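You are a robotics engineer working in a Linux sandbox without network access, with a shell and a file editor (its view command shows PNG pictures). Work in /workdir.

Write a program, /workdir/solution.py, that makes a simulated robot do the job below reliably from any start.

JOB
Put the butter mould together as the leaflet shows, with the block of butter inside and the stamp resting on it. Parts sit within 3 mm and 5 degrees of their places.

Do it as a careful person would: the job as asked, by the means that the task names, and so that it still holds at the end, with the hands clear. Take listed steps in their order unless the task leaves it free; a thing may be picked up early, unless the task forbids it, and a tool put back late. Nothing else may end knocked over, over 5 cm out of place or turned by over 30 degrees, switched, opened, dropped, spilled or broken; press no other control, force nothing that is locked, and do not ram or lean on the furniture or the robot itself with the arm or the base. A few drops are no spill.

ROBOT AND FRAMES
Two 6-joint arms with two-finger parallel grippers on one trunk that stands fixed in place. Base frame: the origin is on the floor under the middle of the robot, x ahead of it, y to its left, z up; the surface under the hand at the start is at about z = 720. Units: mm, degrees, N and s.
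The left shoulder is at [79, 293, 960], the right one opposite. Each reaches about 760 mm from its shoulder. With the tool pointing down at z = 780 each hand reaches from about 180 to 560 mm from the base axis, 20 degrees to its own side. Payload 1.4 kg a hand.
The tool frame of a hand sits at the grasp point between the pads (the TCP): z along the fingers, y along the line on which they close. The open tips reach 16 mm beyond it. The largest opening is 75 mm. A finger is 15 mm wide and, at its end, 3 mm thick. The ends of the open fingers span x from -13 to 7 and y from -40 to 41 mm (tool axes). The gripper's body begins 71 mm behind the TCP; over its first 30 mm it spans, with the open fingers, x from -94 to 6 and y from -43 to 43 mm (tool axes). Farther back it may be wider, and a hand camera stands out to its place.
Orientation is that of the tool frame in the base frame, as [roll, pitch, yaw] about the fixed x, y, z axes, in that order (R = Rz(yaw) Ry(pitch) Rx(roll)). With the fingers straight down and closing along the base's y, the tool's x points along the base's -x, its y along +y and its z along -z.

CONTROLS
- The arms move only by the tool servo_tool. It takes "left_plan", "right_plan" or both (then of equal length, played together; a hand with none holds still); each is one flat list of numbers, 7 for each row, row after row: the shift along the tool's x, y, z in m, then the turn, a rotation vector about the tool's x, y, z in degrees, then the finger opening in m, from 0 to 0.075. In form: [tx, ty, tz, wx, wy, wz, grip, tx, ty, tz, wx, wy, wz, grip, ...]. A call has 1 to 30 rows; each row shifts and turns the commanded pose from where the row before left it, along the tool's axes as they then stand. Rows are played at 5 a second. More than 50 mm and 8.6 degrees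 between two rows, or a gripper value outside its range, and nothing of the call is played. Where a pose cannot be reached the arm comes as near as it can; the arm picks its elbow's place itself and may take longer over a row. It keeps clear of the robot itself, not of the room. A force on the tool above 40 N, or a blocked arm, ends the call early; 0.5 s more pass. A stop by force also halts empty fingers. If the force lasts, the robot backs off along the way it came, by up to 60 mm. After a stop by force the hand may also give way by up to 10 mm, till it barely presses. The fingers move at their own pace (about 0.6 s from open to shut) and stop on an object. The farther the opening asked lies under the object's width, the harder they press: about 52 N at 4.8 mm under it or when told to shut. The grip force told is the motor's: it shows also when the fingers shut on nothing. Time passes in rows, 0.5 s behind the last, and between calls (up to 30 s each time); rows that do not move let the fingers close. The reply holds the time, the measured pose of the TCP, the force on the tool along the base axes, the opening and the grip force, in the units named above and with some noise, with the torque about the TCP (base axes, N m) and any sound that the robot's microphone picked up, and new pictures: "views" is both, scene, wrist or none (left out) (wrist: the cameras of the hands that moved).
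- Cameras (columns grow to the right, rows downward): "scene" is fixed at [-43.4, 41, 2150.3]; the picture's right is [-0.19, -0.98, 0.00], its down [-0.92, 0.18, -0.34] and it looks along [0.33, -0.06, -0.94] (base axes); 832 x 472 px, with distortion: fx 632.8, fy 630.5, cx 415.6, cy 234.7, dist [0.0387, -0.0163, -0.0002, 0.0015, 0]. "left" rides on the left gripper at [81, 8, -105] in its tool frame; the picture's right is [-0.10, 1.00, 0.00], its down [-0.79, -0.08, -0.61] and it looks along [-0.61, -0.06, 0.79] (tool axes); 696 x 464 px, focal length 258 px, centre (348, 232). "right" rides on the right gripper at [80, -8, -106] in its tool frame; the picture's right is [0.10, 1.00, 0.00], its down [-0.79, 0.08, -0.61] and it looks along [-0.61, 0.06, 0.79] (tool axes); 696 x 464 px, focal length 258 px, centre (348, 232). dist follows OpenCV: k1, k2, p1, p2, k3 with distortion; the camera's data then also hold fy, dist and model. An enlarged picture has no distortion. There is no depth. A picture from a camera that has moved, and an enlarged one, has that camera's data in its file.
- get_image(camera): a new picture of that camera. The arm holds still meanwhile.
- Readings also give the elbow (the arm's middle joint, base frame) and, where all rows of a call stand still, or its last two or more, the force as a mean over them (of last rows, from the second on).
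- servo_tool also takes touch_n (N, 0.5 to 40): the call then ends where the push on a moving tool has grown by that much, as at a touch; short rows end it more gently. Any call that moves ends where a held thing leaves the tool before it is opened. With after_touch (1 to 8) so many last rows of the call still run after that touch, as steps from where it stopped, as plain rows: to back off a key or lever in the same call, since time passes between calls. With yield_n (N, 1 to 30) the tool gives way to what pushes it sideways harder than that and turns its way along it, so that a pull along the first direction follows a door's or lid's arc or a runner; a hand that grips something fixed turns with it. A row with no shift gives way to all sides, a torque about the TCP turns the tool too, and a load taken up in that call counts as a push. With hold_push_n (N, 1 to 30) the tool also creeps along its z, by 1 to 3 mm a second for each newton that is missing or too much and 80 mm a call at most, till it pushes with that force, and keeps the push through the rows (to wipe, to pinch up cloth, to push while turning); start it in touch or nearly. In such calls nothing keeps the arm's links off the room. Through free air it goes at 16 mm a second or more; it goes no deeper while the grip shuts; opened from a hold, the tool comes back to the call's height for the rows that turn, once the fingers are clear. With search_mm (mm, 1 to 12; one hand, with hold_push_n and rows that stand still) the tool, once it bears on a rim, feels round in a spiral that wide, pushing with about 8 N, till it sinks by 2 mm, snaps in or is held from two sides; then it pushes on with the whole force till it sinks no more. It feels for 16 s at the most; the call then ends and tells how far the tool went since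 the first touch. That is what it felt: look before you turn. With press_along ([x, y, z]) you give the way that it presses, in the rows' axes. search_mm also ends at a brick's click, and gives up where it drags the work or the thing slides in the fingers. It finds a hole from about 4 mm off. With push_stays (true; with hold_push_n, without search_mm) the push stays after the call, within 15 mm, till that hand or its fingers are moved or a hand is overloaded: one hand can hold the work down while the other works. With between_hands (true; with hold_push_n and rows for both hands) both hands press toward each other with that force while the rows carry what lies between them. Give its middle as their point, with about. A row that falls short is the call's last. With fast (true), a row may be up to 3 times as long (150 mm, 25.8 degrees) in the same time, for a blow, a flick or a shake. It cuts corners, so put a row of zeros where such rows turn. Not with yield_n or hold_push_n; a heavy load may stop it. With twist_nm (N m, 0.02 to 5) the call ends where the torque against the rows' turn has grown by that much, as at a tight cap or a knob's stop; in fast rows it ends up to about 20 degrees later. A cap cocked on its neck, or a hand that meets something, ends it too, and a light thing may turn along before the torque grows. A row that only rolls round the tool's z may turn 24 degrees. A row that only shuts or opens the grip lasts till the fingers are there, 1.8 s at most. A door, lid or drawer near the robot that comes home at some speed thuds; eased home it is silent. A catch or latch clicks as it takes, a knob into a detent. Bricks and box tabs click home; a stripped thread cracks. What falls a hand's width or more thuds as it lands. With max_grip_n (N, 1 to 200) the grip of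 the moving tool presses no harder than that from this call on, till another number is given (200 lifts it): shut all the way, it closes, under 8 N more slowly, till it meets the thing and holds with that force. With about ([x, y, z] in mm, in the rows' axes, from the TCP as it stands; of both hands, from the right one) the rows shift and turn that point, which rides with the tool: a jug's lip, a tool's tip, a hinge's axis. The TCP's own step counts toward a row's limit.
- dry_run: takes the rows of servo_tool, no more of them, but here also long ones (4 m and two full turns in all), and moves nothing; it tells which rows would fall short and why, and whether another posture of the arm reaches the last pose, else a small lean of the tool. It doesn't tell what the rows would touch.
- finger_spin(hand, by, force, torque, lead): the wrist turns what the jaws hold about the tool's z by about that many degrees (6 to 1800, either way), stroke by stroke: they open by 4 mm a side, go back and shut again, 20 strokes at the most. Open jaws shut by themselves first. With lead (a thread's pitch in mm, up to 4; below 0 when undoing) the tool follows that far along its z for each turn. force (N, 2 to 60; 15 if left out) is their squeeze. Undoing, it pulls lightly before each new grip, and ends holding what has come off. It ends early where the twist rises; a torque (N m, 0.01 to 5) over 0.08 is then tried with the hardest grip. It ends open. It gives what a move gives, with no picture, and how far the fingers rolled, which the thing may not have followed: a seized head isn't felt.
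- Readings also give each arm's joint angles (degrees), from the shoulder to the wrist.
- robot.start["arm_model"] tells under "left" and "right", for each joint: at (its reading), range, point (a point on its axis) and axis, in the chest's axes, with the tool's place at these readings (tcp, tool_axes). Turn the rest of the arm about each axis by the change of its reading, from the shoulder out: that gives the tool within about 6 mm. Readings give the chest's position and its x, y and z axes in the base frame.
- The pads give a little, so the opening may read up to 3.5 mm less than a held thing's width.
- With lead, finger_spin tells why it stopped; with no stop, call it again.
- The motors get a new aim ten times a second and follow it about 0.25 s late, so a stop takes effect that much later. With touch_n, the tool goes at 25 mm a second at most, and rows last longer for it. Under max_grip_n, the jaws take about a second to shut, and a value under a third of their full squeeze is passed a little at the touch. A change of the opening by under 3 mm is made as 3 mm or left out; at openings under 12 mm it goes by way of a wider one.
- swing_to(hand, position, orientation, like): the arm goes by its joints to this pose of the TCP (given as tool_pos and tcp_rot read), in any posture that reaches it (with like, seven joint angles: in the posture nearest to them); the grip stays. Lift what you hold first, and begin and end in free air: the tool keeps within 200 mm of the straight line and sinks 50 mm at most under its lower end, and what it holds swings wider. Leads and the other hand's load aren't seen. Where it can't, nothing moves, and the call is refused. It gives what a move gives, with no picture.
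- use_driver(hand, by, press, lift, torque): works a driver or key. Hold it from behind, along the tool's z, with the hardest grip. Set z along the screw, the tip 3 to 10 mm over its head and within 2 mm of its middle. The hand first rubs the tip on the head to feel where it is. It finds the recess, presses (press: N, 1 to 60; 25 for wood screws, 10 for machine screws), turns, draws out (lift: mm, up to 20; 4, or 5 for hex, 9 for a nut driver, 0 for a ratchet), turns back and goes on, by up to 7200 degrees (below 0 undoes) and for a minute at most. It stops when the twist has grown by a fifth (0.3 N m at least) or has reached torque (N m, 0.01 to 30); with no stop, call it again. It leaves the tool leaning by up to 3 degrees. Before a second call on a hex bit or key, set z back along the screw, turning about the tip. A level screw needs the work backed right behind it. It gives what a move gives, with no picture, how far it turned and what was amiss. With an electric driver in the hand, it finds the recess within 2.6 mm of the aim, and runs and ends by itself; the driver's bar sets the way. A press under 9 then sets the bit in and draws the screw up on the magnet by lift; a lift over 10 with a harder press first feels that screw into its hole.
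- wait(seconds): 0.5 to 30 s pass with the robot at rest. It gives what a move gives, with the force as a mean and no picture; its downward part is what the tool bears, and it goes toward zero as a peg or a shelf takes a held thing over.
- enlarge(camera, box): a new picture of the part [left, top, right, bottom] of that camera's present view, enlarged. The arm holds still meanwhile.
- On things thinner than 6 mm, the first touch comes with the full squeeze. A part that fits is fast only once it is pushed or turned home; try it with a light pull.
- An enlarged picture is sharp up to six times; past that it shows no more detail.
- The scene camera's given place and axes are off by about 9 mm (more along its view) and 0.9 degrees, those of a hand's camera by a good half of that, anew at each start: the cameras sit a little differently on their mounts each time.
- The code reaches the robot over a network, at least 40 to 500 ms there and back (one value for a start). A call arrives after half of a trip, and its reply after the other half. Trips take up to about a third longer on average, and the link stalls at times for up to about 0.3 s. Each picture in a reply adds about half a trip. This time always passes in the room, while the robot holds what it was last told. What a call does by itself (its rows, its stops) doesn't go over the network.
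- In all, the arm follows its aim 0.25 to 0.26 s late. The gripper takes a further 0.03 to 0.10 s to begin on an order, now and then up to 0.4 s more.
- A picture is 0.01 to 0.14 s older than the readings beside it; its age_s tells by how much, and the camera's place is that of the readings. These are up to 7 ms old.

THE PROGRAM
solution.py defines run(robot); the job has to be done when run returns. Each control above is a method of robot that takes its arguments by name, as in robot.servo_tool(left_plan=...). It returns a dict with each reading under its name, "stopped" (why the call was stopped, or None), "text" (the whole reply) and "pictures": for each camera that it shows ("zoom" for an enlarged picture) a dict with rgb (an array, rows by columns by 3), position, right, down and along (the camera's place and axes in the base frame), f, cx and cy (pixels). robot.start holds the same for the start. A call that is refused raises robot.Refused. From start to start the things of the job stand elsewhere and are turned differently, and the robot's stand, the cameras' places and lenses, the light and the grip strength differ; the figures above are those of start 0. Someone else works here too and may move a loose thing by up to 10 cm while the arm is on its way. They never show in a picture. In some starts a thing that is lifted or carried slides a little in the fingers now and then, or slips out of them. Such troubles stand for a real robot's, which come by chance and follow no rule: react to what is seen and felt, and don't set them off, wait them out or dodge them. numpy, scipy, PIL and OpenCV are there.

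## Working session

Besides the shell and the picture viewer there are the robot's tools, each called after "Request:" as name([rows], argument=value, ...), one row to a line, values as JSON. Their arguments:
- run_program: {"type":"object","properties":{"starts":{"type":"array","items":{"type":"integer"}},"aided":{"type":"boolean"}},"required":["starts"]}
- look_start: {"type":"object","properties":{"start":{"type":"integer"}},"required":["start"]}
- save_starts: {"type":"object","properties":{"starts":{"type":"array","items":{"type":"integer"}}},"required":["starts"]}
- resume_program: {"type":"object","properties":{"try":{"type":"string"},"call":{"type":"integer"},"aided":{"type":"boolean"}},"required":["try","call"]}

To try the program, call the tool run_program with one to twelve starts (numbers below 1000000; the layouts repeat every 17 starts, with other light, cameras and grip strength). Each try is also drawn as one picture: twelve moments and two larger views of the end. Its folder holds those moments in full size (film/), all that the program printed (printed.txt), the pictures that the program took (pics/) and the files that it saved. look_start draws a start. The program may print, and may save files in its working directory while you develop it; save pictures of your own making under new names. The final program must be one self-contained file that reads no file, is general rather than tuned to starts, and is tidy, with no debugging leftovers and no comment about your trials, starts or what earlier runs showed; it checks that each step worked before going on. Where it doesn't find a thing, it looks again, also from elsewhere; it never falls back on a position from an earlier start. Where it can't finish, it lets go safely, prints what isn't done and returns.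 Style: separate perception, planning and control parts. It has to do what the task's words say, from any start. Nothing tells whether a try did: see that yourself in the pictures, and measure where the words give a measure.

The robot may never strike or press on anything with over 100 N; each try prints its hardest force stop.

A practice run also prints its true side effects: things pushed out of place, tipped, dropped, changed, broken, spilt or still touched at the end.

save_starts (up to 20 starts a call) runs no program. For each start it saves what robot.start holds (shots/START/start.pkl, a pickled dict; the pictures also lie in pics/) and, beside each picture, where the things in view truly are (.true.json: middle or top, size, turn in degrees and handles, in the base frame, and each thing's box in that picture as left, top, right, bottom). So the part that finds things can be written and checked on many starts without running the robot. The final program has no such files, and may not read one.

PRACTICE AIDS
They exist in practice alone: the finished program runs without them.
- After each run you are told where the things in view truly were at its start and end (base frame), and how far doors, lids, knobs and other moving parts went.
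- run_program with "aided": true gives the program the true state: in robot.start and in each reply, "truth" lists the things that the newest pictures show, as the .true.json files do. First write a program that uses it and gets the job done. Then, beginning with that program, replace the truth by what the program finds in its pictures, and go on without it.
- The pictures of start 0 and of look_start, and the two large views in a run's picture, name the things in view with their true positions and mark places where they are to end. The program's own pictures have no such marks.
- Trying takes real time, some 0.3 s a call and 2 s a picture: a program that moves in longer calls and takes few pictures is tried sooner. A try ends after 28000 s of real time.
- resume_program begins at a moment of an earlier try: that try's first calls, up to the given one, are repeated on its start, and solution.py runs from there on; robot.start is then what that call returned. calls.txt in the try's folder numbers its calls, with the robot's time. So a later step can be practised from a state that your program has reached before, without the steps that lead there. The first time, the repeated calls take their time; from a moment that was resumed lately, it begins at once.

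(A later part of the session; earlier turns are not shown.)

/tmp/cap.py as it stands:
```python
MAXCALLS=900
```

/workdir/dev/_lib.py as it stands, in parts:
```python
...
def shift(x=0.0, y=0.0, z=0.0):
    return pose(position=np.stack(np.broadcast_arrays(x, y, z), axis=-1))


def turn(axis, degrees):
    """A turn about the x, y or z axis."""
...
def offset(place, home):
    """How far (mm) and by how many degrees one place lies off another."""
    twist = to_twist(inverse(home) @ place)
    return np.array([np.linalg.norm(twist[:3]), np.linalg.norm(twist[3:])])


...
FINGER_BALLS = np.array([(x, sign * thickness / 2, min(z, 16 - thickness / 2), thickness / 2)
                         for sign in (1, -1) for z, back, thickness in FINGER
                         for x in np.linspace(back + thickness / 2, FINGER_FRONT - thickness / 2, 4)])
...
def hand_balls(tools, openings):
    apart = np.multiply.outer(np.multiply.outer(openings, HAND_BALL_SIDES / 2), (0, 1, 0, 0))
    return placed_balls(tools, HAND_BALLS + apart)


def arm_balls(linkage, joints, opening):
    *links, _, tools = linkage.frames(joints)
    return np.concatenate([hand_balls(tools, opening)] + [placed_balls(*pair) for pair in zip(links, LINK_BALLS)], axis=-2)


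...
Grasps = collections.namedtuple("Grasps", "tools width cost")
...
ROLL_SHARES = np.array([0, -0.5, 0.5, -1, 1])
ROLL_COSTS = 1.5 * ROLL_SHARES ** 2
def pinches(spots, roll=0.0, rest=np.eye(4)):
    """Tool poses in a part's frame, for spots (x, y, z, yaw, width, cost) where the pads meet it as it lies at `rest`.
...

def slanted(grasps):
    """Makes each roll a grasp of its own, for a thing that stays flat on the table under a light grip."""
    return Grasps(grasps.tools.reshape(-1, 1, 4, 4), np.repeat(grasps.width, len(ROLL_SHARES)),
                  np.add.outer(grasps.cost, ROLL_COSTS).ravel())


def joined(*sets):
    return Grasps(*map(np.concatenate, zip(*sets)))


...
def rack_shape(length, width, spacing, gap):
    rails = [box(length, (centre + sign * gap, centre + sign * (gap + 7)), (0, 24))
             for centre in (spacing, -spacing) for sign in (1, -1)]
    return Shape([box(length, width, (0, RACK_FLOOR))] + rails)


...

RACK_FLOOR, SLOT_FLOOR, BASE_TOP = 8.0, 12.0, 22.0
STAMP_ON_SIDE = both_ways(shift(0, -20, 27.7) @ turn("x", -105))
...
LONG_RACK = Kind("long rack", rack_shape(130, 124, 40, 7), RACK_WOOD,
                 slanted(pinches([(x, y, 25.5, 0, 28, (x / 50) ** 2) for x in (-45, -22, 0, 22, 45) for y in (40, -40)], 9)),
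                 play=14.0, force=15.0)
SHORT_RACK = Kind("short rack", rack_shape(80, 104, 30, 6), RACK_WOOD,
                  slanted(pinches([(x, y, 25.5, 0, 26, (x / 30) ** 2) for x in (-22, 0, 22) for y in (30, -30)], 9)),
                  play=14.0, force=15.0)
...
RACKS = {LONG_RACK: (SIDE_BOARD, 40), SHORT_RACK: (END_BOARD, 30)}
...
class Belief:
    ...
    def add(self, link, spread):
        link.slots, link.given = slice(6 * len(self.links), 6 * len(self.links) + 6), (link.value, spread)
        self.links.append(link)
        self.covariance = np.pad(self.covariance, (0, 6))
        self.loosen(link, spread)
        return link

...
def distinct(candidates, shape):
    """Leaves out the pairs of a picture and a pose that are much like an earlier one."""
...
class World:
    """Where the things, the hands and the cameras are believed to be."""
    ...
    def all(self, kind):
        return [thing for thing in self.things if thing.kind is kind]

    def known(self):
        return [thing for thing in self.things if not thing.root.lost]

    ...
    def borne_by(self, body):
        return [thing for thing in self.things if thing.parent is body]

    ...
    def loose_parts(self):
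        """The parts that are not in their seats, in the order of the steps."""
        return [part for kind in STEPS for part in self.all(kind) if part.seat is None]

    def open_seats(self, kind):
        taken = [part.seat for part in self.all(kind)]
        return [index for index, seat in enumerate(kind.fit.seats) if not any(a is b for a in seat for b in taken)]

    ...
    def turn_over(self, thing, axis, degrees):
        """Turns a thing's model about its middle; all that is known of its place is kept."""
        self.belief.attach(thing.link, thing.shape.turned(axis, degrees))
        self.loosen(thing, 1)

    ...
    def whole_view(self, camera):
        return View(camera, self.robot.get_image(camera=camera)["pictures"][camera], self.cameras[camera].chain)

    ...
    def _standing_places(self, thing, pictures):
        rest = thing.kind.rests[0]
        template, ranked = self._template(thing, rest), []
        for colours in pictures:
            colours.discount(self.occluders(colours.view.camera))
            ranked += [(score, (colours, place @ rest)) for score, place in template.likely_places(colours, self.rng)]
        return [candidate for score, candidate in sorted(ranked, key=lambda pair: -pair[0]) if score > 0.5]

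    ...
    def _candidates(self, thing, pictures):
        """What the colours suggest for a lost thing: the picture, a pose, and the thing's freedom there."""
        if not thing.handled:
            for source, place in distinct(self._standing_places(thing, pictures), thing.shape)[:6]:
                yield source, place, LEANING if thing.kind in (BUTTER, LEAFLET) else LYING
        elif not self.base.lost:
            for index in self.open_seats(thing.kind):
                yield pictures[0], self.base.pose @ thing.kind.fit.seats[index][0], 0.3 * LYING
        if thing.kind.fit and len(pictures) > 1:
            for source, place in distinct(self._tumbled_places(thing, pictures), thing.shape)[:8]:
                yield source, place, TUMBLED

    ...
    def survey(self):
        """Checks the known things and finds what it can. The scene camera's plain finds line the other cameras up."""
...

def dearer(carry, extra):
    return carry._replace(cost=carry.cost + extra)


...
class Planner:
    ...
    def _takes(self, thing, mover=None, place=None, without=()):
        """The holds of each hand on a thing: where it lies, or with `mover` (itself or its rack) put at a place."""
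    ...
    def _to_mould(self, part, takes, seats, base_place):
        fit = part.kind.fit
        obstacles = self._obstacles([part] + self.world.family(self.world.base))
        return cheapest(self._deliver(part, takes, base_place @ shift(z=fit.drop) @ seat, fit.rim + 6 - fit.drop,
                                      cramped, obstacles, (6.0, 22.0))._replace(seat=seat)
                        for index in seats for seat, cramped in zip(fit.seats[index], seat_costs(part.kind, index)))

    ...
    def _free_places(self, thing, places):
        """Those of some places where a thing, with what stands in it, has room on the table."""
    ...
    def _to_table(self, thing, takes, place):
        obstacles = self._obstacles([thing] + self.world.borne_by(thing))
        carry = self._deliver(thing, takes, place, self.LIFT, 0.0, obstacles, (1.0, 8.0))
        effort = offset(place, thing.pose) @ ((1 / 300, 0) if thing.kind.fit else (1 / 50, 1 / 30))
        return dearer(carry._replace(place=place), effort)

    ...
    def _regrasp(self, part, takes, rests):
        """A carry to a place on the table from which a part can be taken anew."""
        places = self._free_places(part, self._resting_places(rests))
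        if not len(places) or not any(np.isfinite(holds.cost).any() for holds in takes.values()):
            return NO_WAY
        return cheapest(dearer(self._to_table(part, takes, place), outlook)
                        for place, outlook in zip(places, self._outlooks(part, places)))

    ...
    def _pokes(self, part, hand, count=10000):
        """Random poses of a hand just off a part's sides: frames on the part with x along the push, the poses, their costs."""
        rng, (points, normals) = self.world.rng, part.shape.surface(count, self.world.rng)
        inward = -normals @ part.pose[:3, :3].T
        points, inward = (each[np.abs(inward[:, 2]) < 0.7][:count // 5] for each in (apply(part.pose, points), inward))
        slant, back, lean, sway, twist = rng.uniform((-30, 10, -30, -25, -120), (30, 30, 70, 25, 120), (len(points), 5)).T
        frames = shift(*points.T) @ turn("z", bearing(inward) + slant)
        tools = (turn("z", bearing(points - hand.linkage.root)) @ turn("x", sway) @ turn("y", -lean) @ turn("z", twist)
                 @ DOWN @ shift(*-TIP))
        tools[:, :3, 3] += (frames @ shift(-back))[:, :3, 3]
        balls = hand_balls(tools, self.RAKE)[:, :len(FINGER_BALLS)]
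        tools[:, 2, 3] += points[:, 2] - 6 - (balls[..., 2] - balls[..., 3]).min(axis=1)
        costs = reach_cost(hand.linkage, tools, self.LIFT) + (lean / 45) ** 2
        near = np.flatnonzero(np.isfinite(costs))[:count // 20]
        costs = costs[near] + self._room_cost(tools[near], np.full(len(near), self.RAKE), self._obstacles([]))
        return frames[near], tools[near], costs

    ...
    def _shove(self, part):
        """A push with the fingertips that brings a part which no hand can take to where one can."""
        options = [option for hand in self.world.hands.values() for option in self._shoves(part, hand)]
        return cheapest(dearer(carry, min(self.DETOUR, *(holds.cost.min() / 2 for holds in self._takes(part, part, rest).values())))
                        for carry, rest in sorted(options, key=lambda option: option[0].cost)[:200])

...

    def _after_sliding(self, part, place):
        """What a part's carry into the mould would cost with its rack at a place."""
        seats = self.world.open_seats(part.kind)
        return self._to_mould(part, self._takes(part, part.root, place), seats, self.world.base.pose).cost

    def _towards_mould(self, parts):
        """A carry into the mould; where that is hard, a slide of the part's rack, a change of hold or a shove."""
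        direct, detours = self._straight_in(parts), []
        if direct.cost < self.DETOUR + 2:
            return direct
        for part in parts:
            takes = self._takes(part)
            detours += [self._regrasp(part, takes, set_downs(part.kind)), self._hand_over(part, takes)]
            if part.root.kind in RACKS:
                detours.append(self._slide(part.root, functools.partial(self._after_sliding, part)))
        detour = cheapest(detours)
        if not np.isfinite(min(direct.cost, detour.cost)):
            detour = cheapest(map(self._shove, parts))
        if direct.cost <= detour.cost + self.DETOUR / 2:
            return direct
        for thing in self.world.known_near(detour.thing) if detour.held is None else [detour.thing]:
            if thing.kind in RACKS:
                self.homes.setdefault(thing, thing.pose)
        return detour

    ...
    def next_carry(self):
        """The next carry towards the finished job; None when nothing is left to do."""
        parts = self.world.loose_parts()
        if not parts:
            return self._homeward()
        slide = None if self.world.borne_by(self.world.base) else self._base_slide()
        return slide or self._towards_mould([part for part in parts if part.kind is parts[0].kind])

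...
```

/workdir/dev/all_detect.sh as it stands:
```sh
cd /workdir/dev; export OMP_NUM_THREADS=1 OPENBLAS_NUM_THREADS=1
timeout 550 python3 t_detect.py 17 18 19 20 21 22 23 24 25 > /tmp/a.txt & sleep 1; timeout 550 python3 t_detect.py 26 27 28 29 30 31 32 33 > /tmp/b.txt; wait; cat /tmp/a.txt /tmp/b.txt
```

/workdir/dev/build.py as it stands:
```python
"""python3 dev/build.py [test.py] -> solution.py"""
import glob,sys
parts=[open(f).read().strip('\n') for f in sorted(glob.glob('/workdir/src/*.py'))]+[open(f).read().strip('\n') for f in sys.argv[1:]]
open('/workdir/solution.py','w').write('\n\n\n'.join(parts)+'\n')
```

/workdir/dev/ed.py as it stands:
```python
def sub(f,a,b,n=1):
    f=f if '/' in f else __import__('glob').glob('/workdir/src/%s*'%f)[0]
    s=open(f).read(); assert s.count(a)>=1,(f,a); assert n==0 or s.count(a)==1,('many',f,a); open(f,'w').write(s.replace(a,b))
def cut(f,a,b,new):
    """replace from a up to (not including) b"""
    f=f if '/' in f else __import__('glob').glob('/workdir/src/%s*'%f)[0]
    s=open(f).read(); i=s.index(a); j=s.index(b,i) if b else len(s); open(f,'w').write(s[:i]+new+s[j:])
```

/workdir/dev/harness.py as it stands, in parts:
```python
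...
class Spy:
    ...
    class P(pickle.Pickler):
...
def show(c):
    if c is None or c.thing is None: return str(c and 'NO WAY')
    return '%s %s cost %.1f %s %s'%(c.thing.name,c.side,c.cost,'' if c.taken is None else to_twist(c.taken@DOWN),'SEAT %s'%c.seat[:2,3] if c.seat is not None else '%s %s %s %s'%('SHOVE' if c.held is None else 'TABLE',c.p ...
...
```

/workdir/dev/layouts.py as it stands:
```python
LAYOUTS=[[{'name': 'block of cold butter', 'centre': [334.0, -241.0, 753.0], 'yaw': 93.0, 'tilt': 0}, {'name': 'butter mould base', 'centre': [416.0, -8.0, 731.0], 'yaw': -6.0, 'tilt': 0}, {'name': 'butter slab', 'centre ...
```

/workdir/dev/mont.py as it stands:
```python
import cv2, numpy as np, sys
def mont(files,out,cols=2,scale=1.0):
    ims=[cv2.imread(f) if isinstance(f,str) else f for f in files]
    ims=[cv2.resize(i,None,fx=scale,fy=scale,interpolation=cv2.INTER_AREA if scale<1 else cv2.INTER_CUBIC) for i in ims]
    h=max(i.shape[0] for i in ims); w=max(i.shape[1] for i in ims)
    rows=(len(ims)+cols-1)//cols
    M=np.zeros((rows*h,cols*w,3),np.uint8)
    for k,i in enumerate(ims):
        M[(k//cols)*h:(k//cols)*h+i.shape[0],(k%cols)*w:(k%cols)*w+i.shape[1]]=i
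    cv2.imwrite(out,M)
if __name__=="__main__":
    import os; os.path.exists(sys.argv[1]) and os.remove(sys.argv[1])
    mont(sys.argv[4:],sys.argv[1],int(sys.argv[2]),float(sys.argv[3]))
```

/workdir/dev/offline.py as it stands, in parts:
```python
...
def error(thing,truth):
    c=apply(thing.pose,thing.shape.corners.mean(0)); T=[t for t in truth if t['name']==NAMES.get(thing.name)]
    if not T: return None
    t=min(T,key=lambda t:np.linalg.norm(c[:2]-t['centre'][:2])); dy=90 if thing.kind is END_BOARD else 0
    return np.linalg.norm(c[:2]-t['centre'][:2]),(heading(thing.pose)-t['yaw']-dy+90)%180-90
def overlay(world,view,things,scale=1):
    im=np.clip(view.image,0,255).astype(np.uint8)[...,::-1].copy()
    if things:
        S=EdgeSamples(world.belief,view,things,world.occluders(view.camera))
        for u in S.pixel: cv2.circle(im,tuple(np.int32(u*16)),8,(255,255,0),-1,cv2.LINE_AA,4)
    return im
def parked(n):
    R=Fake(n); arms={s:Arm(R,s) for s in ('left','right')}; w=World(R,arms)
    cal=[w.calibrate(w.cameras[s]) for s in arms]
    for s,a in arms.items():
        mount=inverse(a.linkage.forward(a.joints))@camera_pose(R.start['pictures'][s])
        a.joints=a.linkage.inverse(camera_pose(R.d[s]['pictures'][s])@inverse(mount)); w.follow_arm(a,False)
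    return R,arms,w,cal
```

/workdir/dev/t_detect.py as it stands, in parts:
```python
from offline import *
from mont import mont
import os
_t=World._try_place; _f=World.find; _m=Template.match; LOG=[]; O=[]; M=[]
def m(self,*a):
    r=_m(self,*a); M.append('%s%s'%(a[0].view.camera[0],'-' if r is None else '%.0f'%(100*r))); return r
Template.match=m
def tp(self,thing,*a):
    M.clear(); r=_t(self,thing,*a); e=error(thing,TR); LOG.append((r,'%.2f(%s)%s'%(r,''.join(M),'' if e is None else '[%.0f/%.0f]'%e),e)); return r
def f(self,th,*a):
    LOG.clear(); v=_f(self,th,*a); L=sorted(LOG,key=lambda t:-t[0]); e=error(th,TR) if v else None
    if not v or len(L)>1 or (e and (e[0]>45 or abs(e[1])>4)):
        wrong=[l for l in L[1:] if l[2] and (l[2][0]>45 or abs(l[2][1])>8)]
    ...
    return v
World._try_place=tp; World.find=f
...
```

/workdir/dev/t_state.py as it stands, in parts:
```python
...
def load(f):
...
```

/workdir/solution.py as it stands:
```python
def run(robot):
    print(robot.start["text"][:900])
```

View /workdir/runs/064_start1045/film.png

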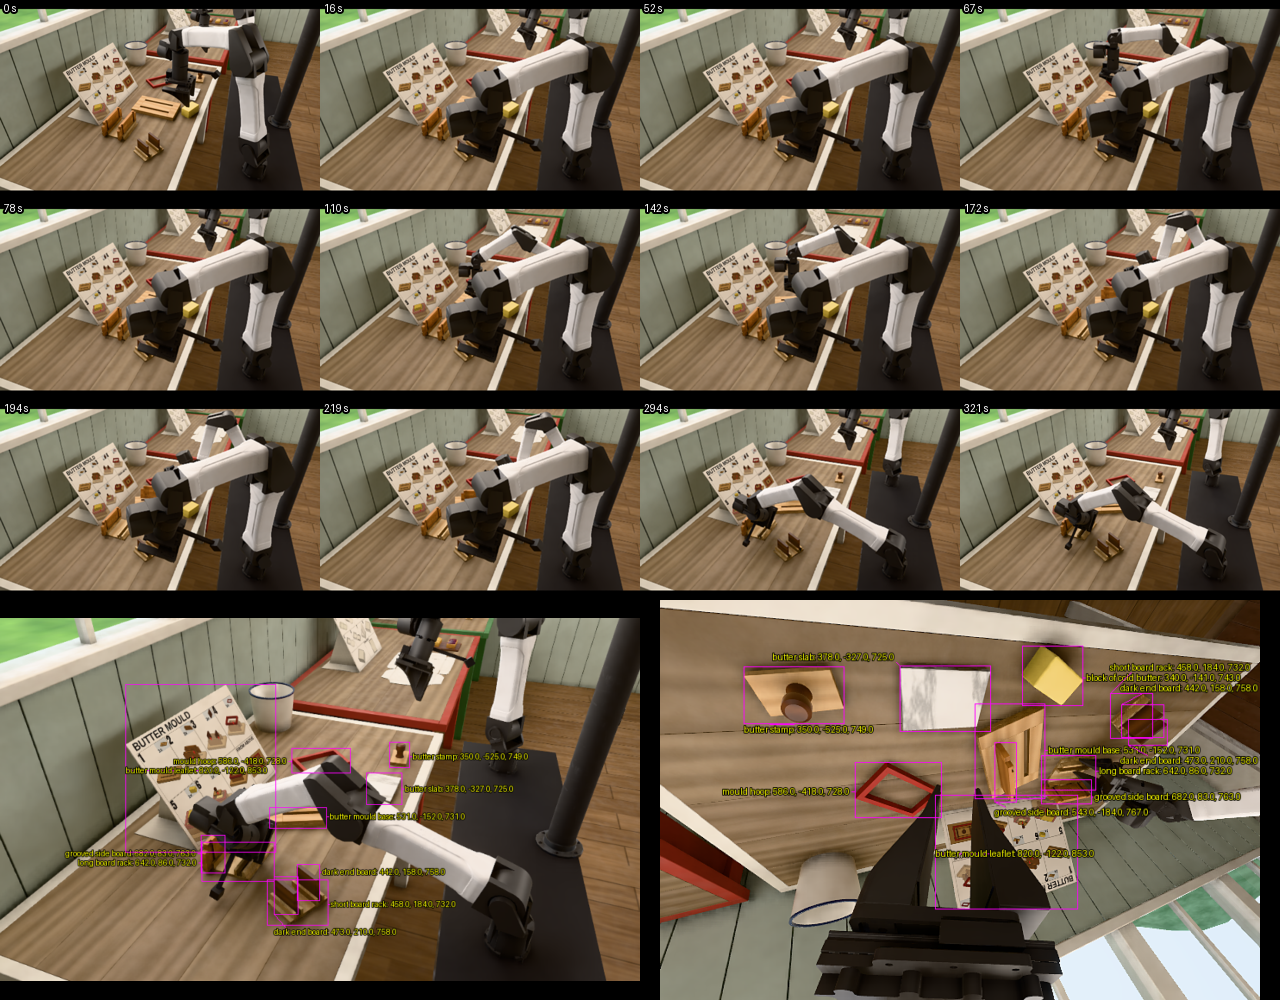

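```bash
cd /workdir/dev && python3 - <<'E'
from ed import *
sub('25','''def arm_balls(''','''def tip_height(tools, opening):
    balls = hand_balls(tools, opening)[..., :len(FINGER_BALLS), :]
    return (balls[..., 2] - balls[..., 3]).min(axis=-1)


def arm_balls(''')
sub('62','''        balls = hand_balls(tools, self.RAKE)[:, :len(FINGER_BALLS)]
        tools[:, 2, 3] += points[:, 2] - 6 - (balls[..., 2] - balls[..., 3]).min(axis=1)
''','''        tools[:, 2, 3] += points[:, 2] - 6 - tip_height(tools, self.RAKE)
''')
cut('26','def slanted(','def joined(','''def rail_pinches(spots):
    """Grasps on a rack, with the tips halfway down its rails. It stays flat on the table, so each roll is a grasp of its own."""
    grasps = pinches(spots, 9)
    tools = grasps.tools.reshape(-1, 1, 4, 4)
    return Grasps(shift(z=(RACK_FLOOR + RACK_TOP) / 2 - tip_height(tools, 0.0)) @ tools,
                  np.repeat(grasps.width, len(ROLL_SHARES)), np.add.outer(grasps.cost, ROLL_COSTS).ravel())


''')
sub('26','''(centre + sign * gap, centre + sign * (gap + 7)), (0, 24))''','''(centre + sign * gap, centre + sign * (gap + 7)), (0, RACK_TOP))''')
sub('26','''RACK_FLOOR, SLOT_FLOOR, BASE_TOP = 8.0, 12.0, 22.0''','''RACK_FLOOR, RACK_TOP, SLOT_FLOOR, BASE_TOP = 8.0, 24.0, 12.0, 22.0''')
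sub('26','''slanted(pinches([(x, y, 25.5, 0, 28, (x / 50) ** 2) for x in (-45, -22, 0, 22, 45) for y in (40, -40)], 9)),''','''rail_pinches([(x, y, 0, 0, 28, (x / 50) ** 2) for x in (-45, -22, 0, 22, 45) for y in (40, -40)]),''')
sub('26','''slanted(pinches([(x, y, 25.5, 0, 26, (x / 30) ** 2) for x in (-22, 0, 22) for y in (30, -30)], 9)),''','''rail_pinches([(x, y, 0, 0, 26, (x / 30) ** 2) for x in (-22, 0, 22) for y in (30, -30)]),''')
sub('62','''def dearer(''','''def easiest(takes):
    """The cost of the best hold of either hand."""
    return min(holds.cost.min() for holds in takes.values())


def dearer(''')
sub('62','''if not len(places) or not any(np.isfinite(holds.cost).any() for holds in takes.values()):''','''if not len(places) or not np.isfinite(easiest(takes)):''')
sub('62','''min(self.DETOUR, *(holds.cost.min() / 2 for holds in self._takes(part, part, rest).values())))''','''min(self.DETOUR, easiest(self._takes(part, part, rest)) / 2))''')
cut('62','    def _after_sliding(','    def _towards_mould(','''    def _after_sliding(self, part, takes_now, place):
        """What a part's way into the mould would cost with its rack at a place. It may only be easier to take from there."""
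        takes = self._takes(part, part.root, place)
        direct = self._to_mould(part, takes, self.world.open_seats(part.kind), self.world.base.pose)
        return min(direct.cost, 2 * (self.DETOUR + easiest(takes))) if easiest(takes) < easiest(takes_now) - 4 else direct.cost

''')
sub('62','''functools.partial(self._after_sliding, part)''','''functools.partial(self._after_sliding, part, takes)''')
sub('40','''            for source, place in distinct(self._standing_places(thing, pictures), thing.shape)[:6]:
''','''            for source, place in distinct(self._standing_places(thing, pictures), thing.shape)[:6]:
                if thing.kind in RACKS and len(self.borne_by(thing)) != 1 and offset(place, thing.pose)[1] > 90:
                    place = place @ turn("z", 180)      # it looks the same both ways round
''')
E
cat > t_slide2.py <<'E'
from t_state import *
job=load('/workdir/'+sys.argv[1]); w,P=job.world,job.planner
for k in range(int(sys.argv[2])):
    t=time.time(); print(show(P.next_carry()),'%.0fs'%(time.time()-t),flush=True)
E
export OMP_NUM_THREADS=1 OPENBLAS_NUM_THREADS=1; nproc; python3 t_slide2.py runs/058_start1045/state_098.pkl 2 > /tmp/a.txt 2>&1 & sleep 2; python3 t_slide2.py runs/058_start1045/state_128.pkl 2; wait; cat /tmp/a.txt; python3 - <<'E'
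from t_state import *
job=load('/workdir/runs/058_start1045/state_796.pkl'); w=job.world; w.turn_over(w.all(LONG_RACK)[0],'z',180); print(show(job.planner.next_carry()))
E
```

```text
1
long rack left cost 12.8 [-27.6 -40.6  32.4   8.8 -29.9  -2.4] TABLE [434.1  11.6] [224.1  22.2] z 44s
long rack left cost 26.8 [  1.9 -41.   32.4 -15.6 -14.  178. ] TABLE [485.9  23.7] [171.5  14.4] z 39s
long rack left cost 14.9 [-51.2 -40.4  31.6   8.6 -39.9  -3.1] TABLE [625.8 109.3] [ 21.6 111.7] z 44s
long rack left cost 15.0 [-27.6 -40.6  32.4   8.8 -29.9  -2.4] TABLE [493.5  24.8] [162.2  59.5] z 43s
long rack left cost 5.7 [  0.8 -41.   32.3 -30.9 -13.8 175.2] TABLE [642.1  90.4] [59.8  4.3] z
```

```bash
cd /workdir/dev && python3 - <<'E'
from t_state import *
job=load('/workdir/runs/058_start1045/state_128.pkl'); w,P=job.world,job.planner; part=w.loose_parts()[0]; rack=part.root
T=P._takes(part); print({s:h.cost.min() for s,h in T.items()})
for dx in (20,40,60,80,100,140):
  for dy in (0,-40):
    pl=shift(-dx,dy)@rack.pose; t=P._takes(part,rack,pl); print(dx,dy,{s:round(h.cost.min(),1) for s,h in t.items()},len(P._free_places(rack,pl[None])),P._to_table(rack,P._takes(rack),pl).cost)
E
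```

```text
{'left': np.float64(inf), 'right': np.float64(inf)}
20 0 {'left': np.float64(inf), 'right': np.float64(inf)} 1 3.382356207474681
20 -40 {'left': np.float64(inf), 'right': np.float64(inf)} 1 4.153481350619954
40 0 {'left': np.float64(inf), 'right': np.float64(inf)} 1 3.848810216086067
40 -40 {'left': np.float64(inf), 'right': np.float64(inf)} 1 4.452282638375834
60 0 {'left': np.float64(inf), 'right': np.float64(inf)} 1 5.634555385051576
60 -40 {'left': np.float64(inf), 'right': np.float64(inf)} 0 5.230640759555907
80 0 {'left': np.float64(8.0), 'right': np.float64(6.5)} 1 9.663071705573456
80 -40 {'left': np.float64(8.8), 'right': np.float64(5.4)} 1 6.223409767051409
100 0 {'left': np.float64(2.2), 'right': np.float64(4.2)} 0 inf
100 -40 {'left': np.float64(3.1), 'right': np.float64(3.4)} 1 6.650005129907022
140 0 {'left': np.float64(0.6), 'right': np.float64(2.4)} 0 7.359767515101434
140 -40 {'left': np.float64(1.1), 'right': np.float64(2.0)} 0 7.407983162765428
```

```bash
cd /workdir && sh dev/all_detect.sh 2>&1 | cut -c1-150; printf 'MAXCALLS=1100\n' > /tmp/cap.py; python3 dev/build.py dev/harness.py /tmp/cap.py; df -h /workdir | tail -1
```

```text
17 True LOST [] err 3/0 long :NONE 0.82(s87)[5/-0] 0.57(s78)[370/63] | butte: 0.79(r80s75l65)[1/-0] | slab: 0.84(s89l73r-)[1/0] 0.63(s66l-r-)[37/-80] 
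18 True LOST [] err 4/1 long : 0.80(s93)[9/-0] 0.65(s74)[405/-64] 7s
19 True LOST [] err 6/1 leafl: 0.82(s85l84r85) | stamp: 0.74(s86l-r-)[1/0] 0.68(s76l-r-)[6/16] | slab: 0.80(s83l-r-)[1/1] 0.61(s63l-r-)[15/83] 11s
20 True LOST [] err 2/1 long :NONE 0.79(s85)[10/0] 0.63(s63)[13/-63] | short:NONE 0.77(s73)[12/0] 0.60(s61)[777/10] 10s
21 True LOST [] err 4/1 base:NONE 0.80(s95)[5/0] 0.60(s56)[26/-89] | long : 0.81(s91)[5/1] 0.65(s71)[21/89] 8s
22 True LOST [] err 5/1 base: 0.81(s94)[17/-0] 0.63(s74)[62/-86] 7s
23 True LOST [] err 7/1 base: 0.82(s93)[27/-0] 7s
24 True LOST [] err 12/1 long :NONE 0.80(s92)[18/-0] 0.73(s81)[49/-4] 8s
25 True LOST [] err 6/1 base:NONE 0.81(s94)[20/0] 0.69(s73)[63/0] | long :NONE 0.80(s93) | short:NONE 0.76(s83)[16/1] 0.65(s75)[33/-89] | leafl: 0.82(
26 True LOST [] err 9/1 long : 0.80(s86)[9/0] 0.65(s59)[16/79] | short: 0.81(s87)[8/-0] 0.60(s72)[446/-9] | butte: 0.84(s85l-r-)[9/-1] 0.64(s61l-r-)[1
27 True LOST [] err 43/2 long :NONE 0.80(s86)[12/1] 0.65(s68)[30/-77] | short:NONE 0.82(s86)[11/2] 0.65(s71)[116/-88] | hoop:NONE 0.00(s59)[411/-88] 0
28 True LOST [] err 4/1 base:NONE 0.62(s60)[377/-73] 0.62(s66)[342/27] | short:NONE 0.60(s63)[698/-1] 0.59(s58)[758/-1] | base: 0.78(r91s50l85)[1/-0] 
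29 True LOST ['short rack'] err 9/1 base: 0.81(s94)[12/-0] 0.63(s63)[94/-0] | long :NONE 0.00(s-)[12/-0] 0.00(s75)[371/10] | short:NONE 0.63(s65)[889/
30 True LOST [] err 9/1 long : 0.81(s92) | short:NONE 0.64(s56)[18/-79] 0.00(s63)[624/69] | hoop:NONE 0.00(s-)[14/1] | leafl: 0.84(s85l83r83) | butte:
31 True LOST [] err 6/2 long :NONE 0.80(s90)[17/0] 0.62(s59)[30/-73] 9s
32 True LOST [] err 7/1 long :NONE 0.83(s91)[13/1] 8s
33 True LOST [] err 4/1 long : 0.80(s84)[24/-0] 0.66(s64)[64/77] | short: 0.82(s85)[22/-0] 0.67(s76)[425/-16] 8s
/dev/vda        252G  9.6G   72G  12% /
```

```bash
cd /workdir/dev && grep -E "^(27|29)" /tmp/b.txt | tr '|' '\n'; python3 - <<'E'
from offline import *
from mont import mont
_c=World.confirm
def c(s,t,cams):
    r=_c(s,t,cams); print('confirm',t.name,cams,round(r,2)); return r
World.confirm=c
R,arms,w,cal=parked(27); w.survey()
print([(t.name,np.round(error(t,LAYOUTS[10]) or 0)) for t in w.known()])
mont([overlay(w,w.whole_view(c),w.known()) for c in w.cameras],'/tmp/m.png',2,1)
E
```

```text
27 True LOST [] err 43/2 long :NONE 0.80(s86)[12/1] 0.65(s68)[30/-77] 
 short:NONE 0.82(s86)[11/2] 0.65(s71)[116/-88] 
 hoop:NONE 0.00(s59)[411/-88] 0.00(s63)[420/-88] 
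 slab: 0.75(s90l-r74)[43/2] 0.57(s59l39r-)[650/70] 11s
29 True LOST ['short rack'] err 9/1 base: 0.81(s94)[12/-0] 0.63(s63)[94/-0] 
 long :NONE 0.00(s-)[12/-0] 0.00(s75)[371/10] 
 short:NONE 0.63(s65)[889/-73] 0.62(s58)[884/-42] 
 short:NONE 0.53(r71s-l35)[476/-47] 0.53(r76s-l37)[462/-65] 
 butte: 0.81(s78l-r-)[8/-0] 0.74(s66l-r-)[10/9] 14s
confirm base ['scene'] 0.93
confirm long rack ['scene'] 0.77
confirm short rack ['scene'] 0.79
confirm long rack ['right'] 0.84
confirm short rack ['scene'] 0.79
confirm hoop ['scene', 'left', 'right'] 0.89
confirm leaflet ['scene'] 0.99
confirm butter ['scene', 'left', 'right'] 0.95
confirm stamp ['scene', 'left', 'right'] 0.93
confirm slab ['scene'] 0.69
[('base', array([8., 1.])), ('long rack', array([11.,  0.])), ('side board', array([12.,  0.])), ('side board', array([10.,  0.])), ('short rack', array([9., 1.])), ('end board', array([11.,  1.])), ('end board', array([9., 2.])), ('hoop', array([8., 1.])), ('leaflet', np.int64(0)), ('butter', array([6., 2.])), ('stamp', array([5., 0.])), ('slab', array([ 31., -88.]))]
```

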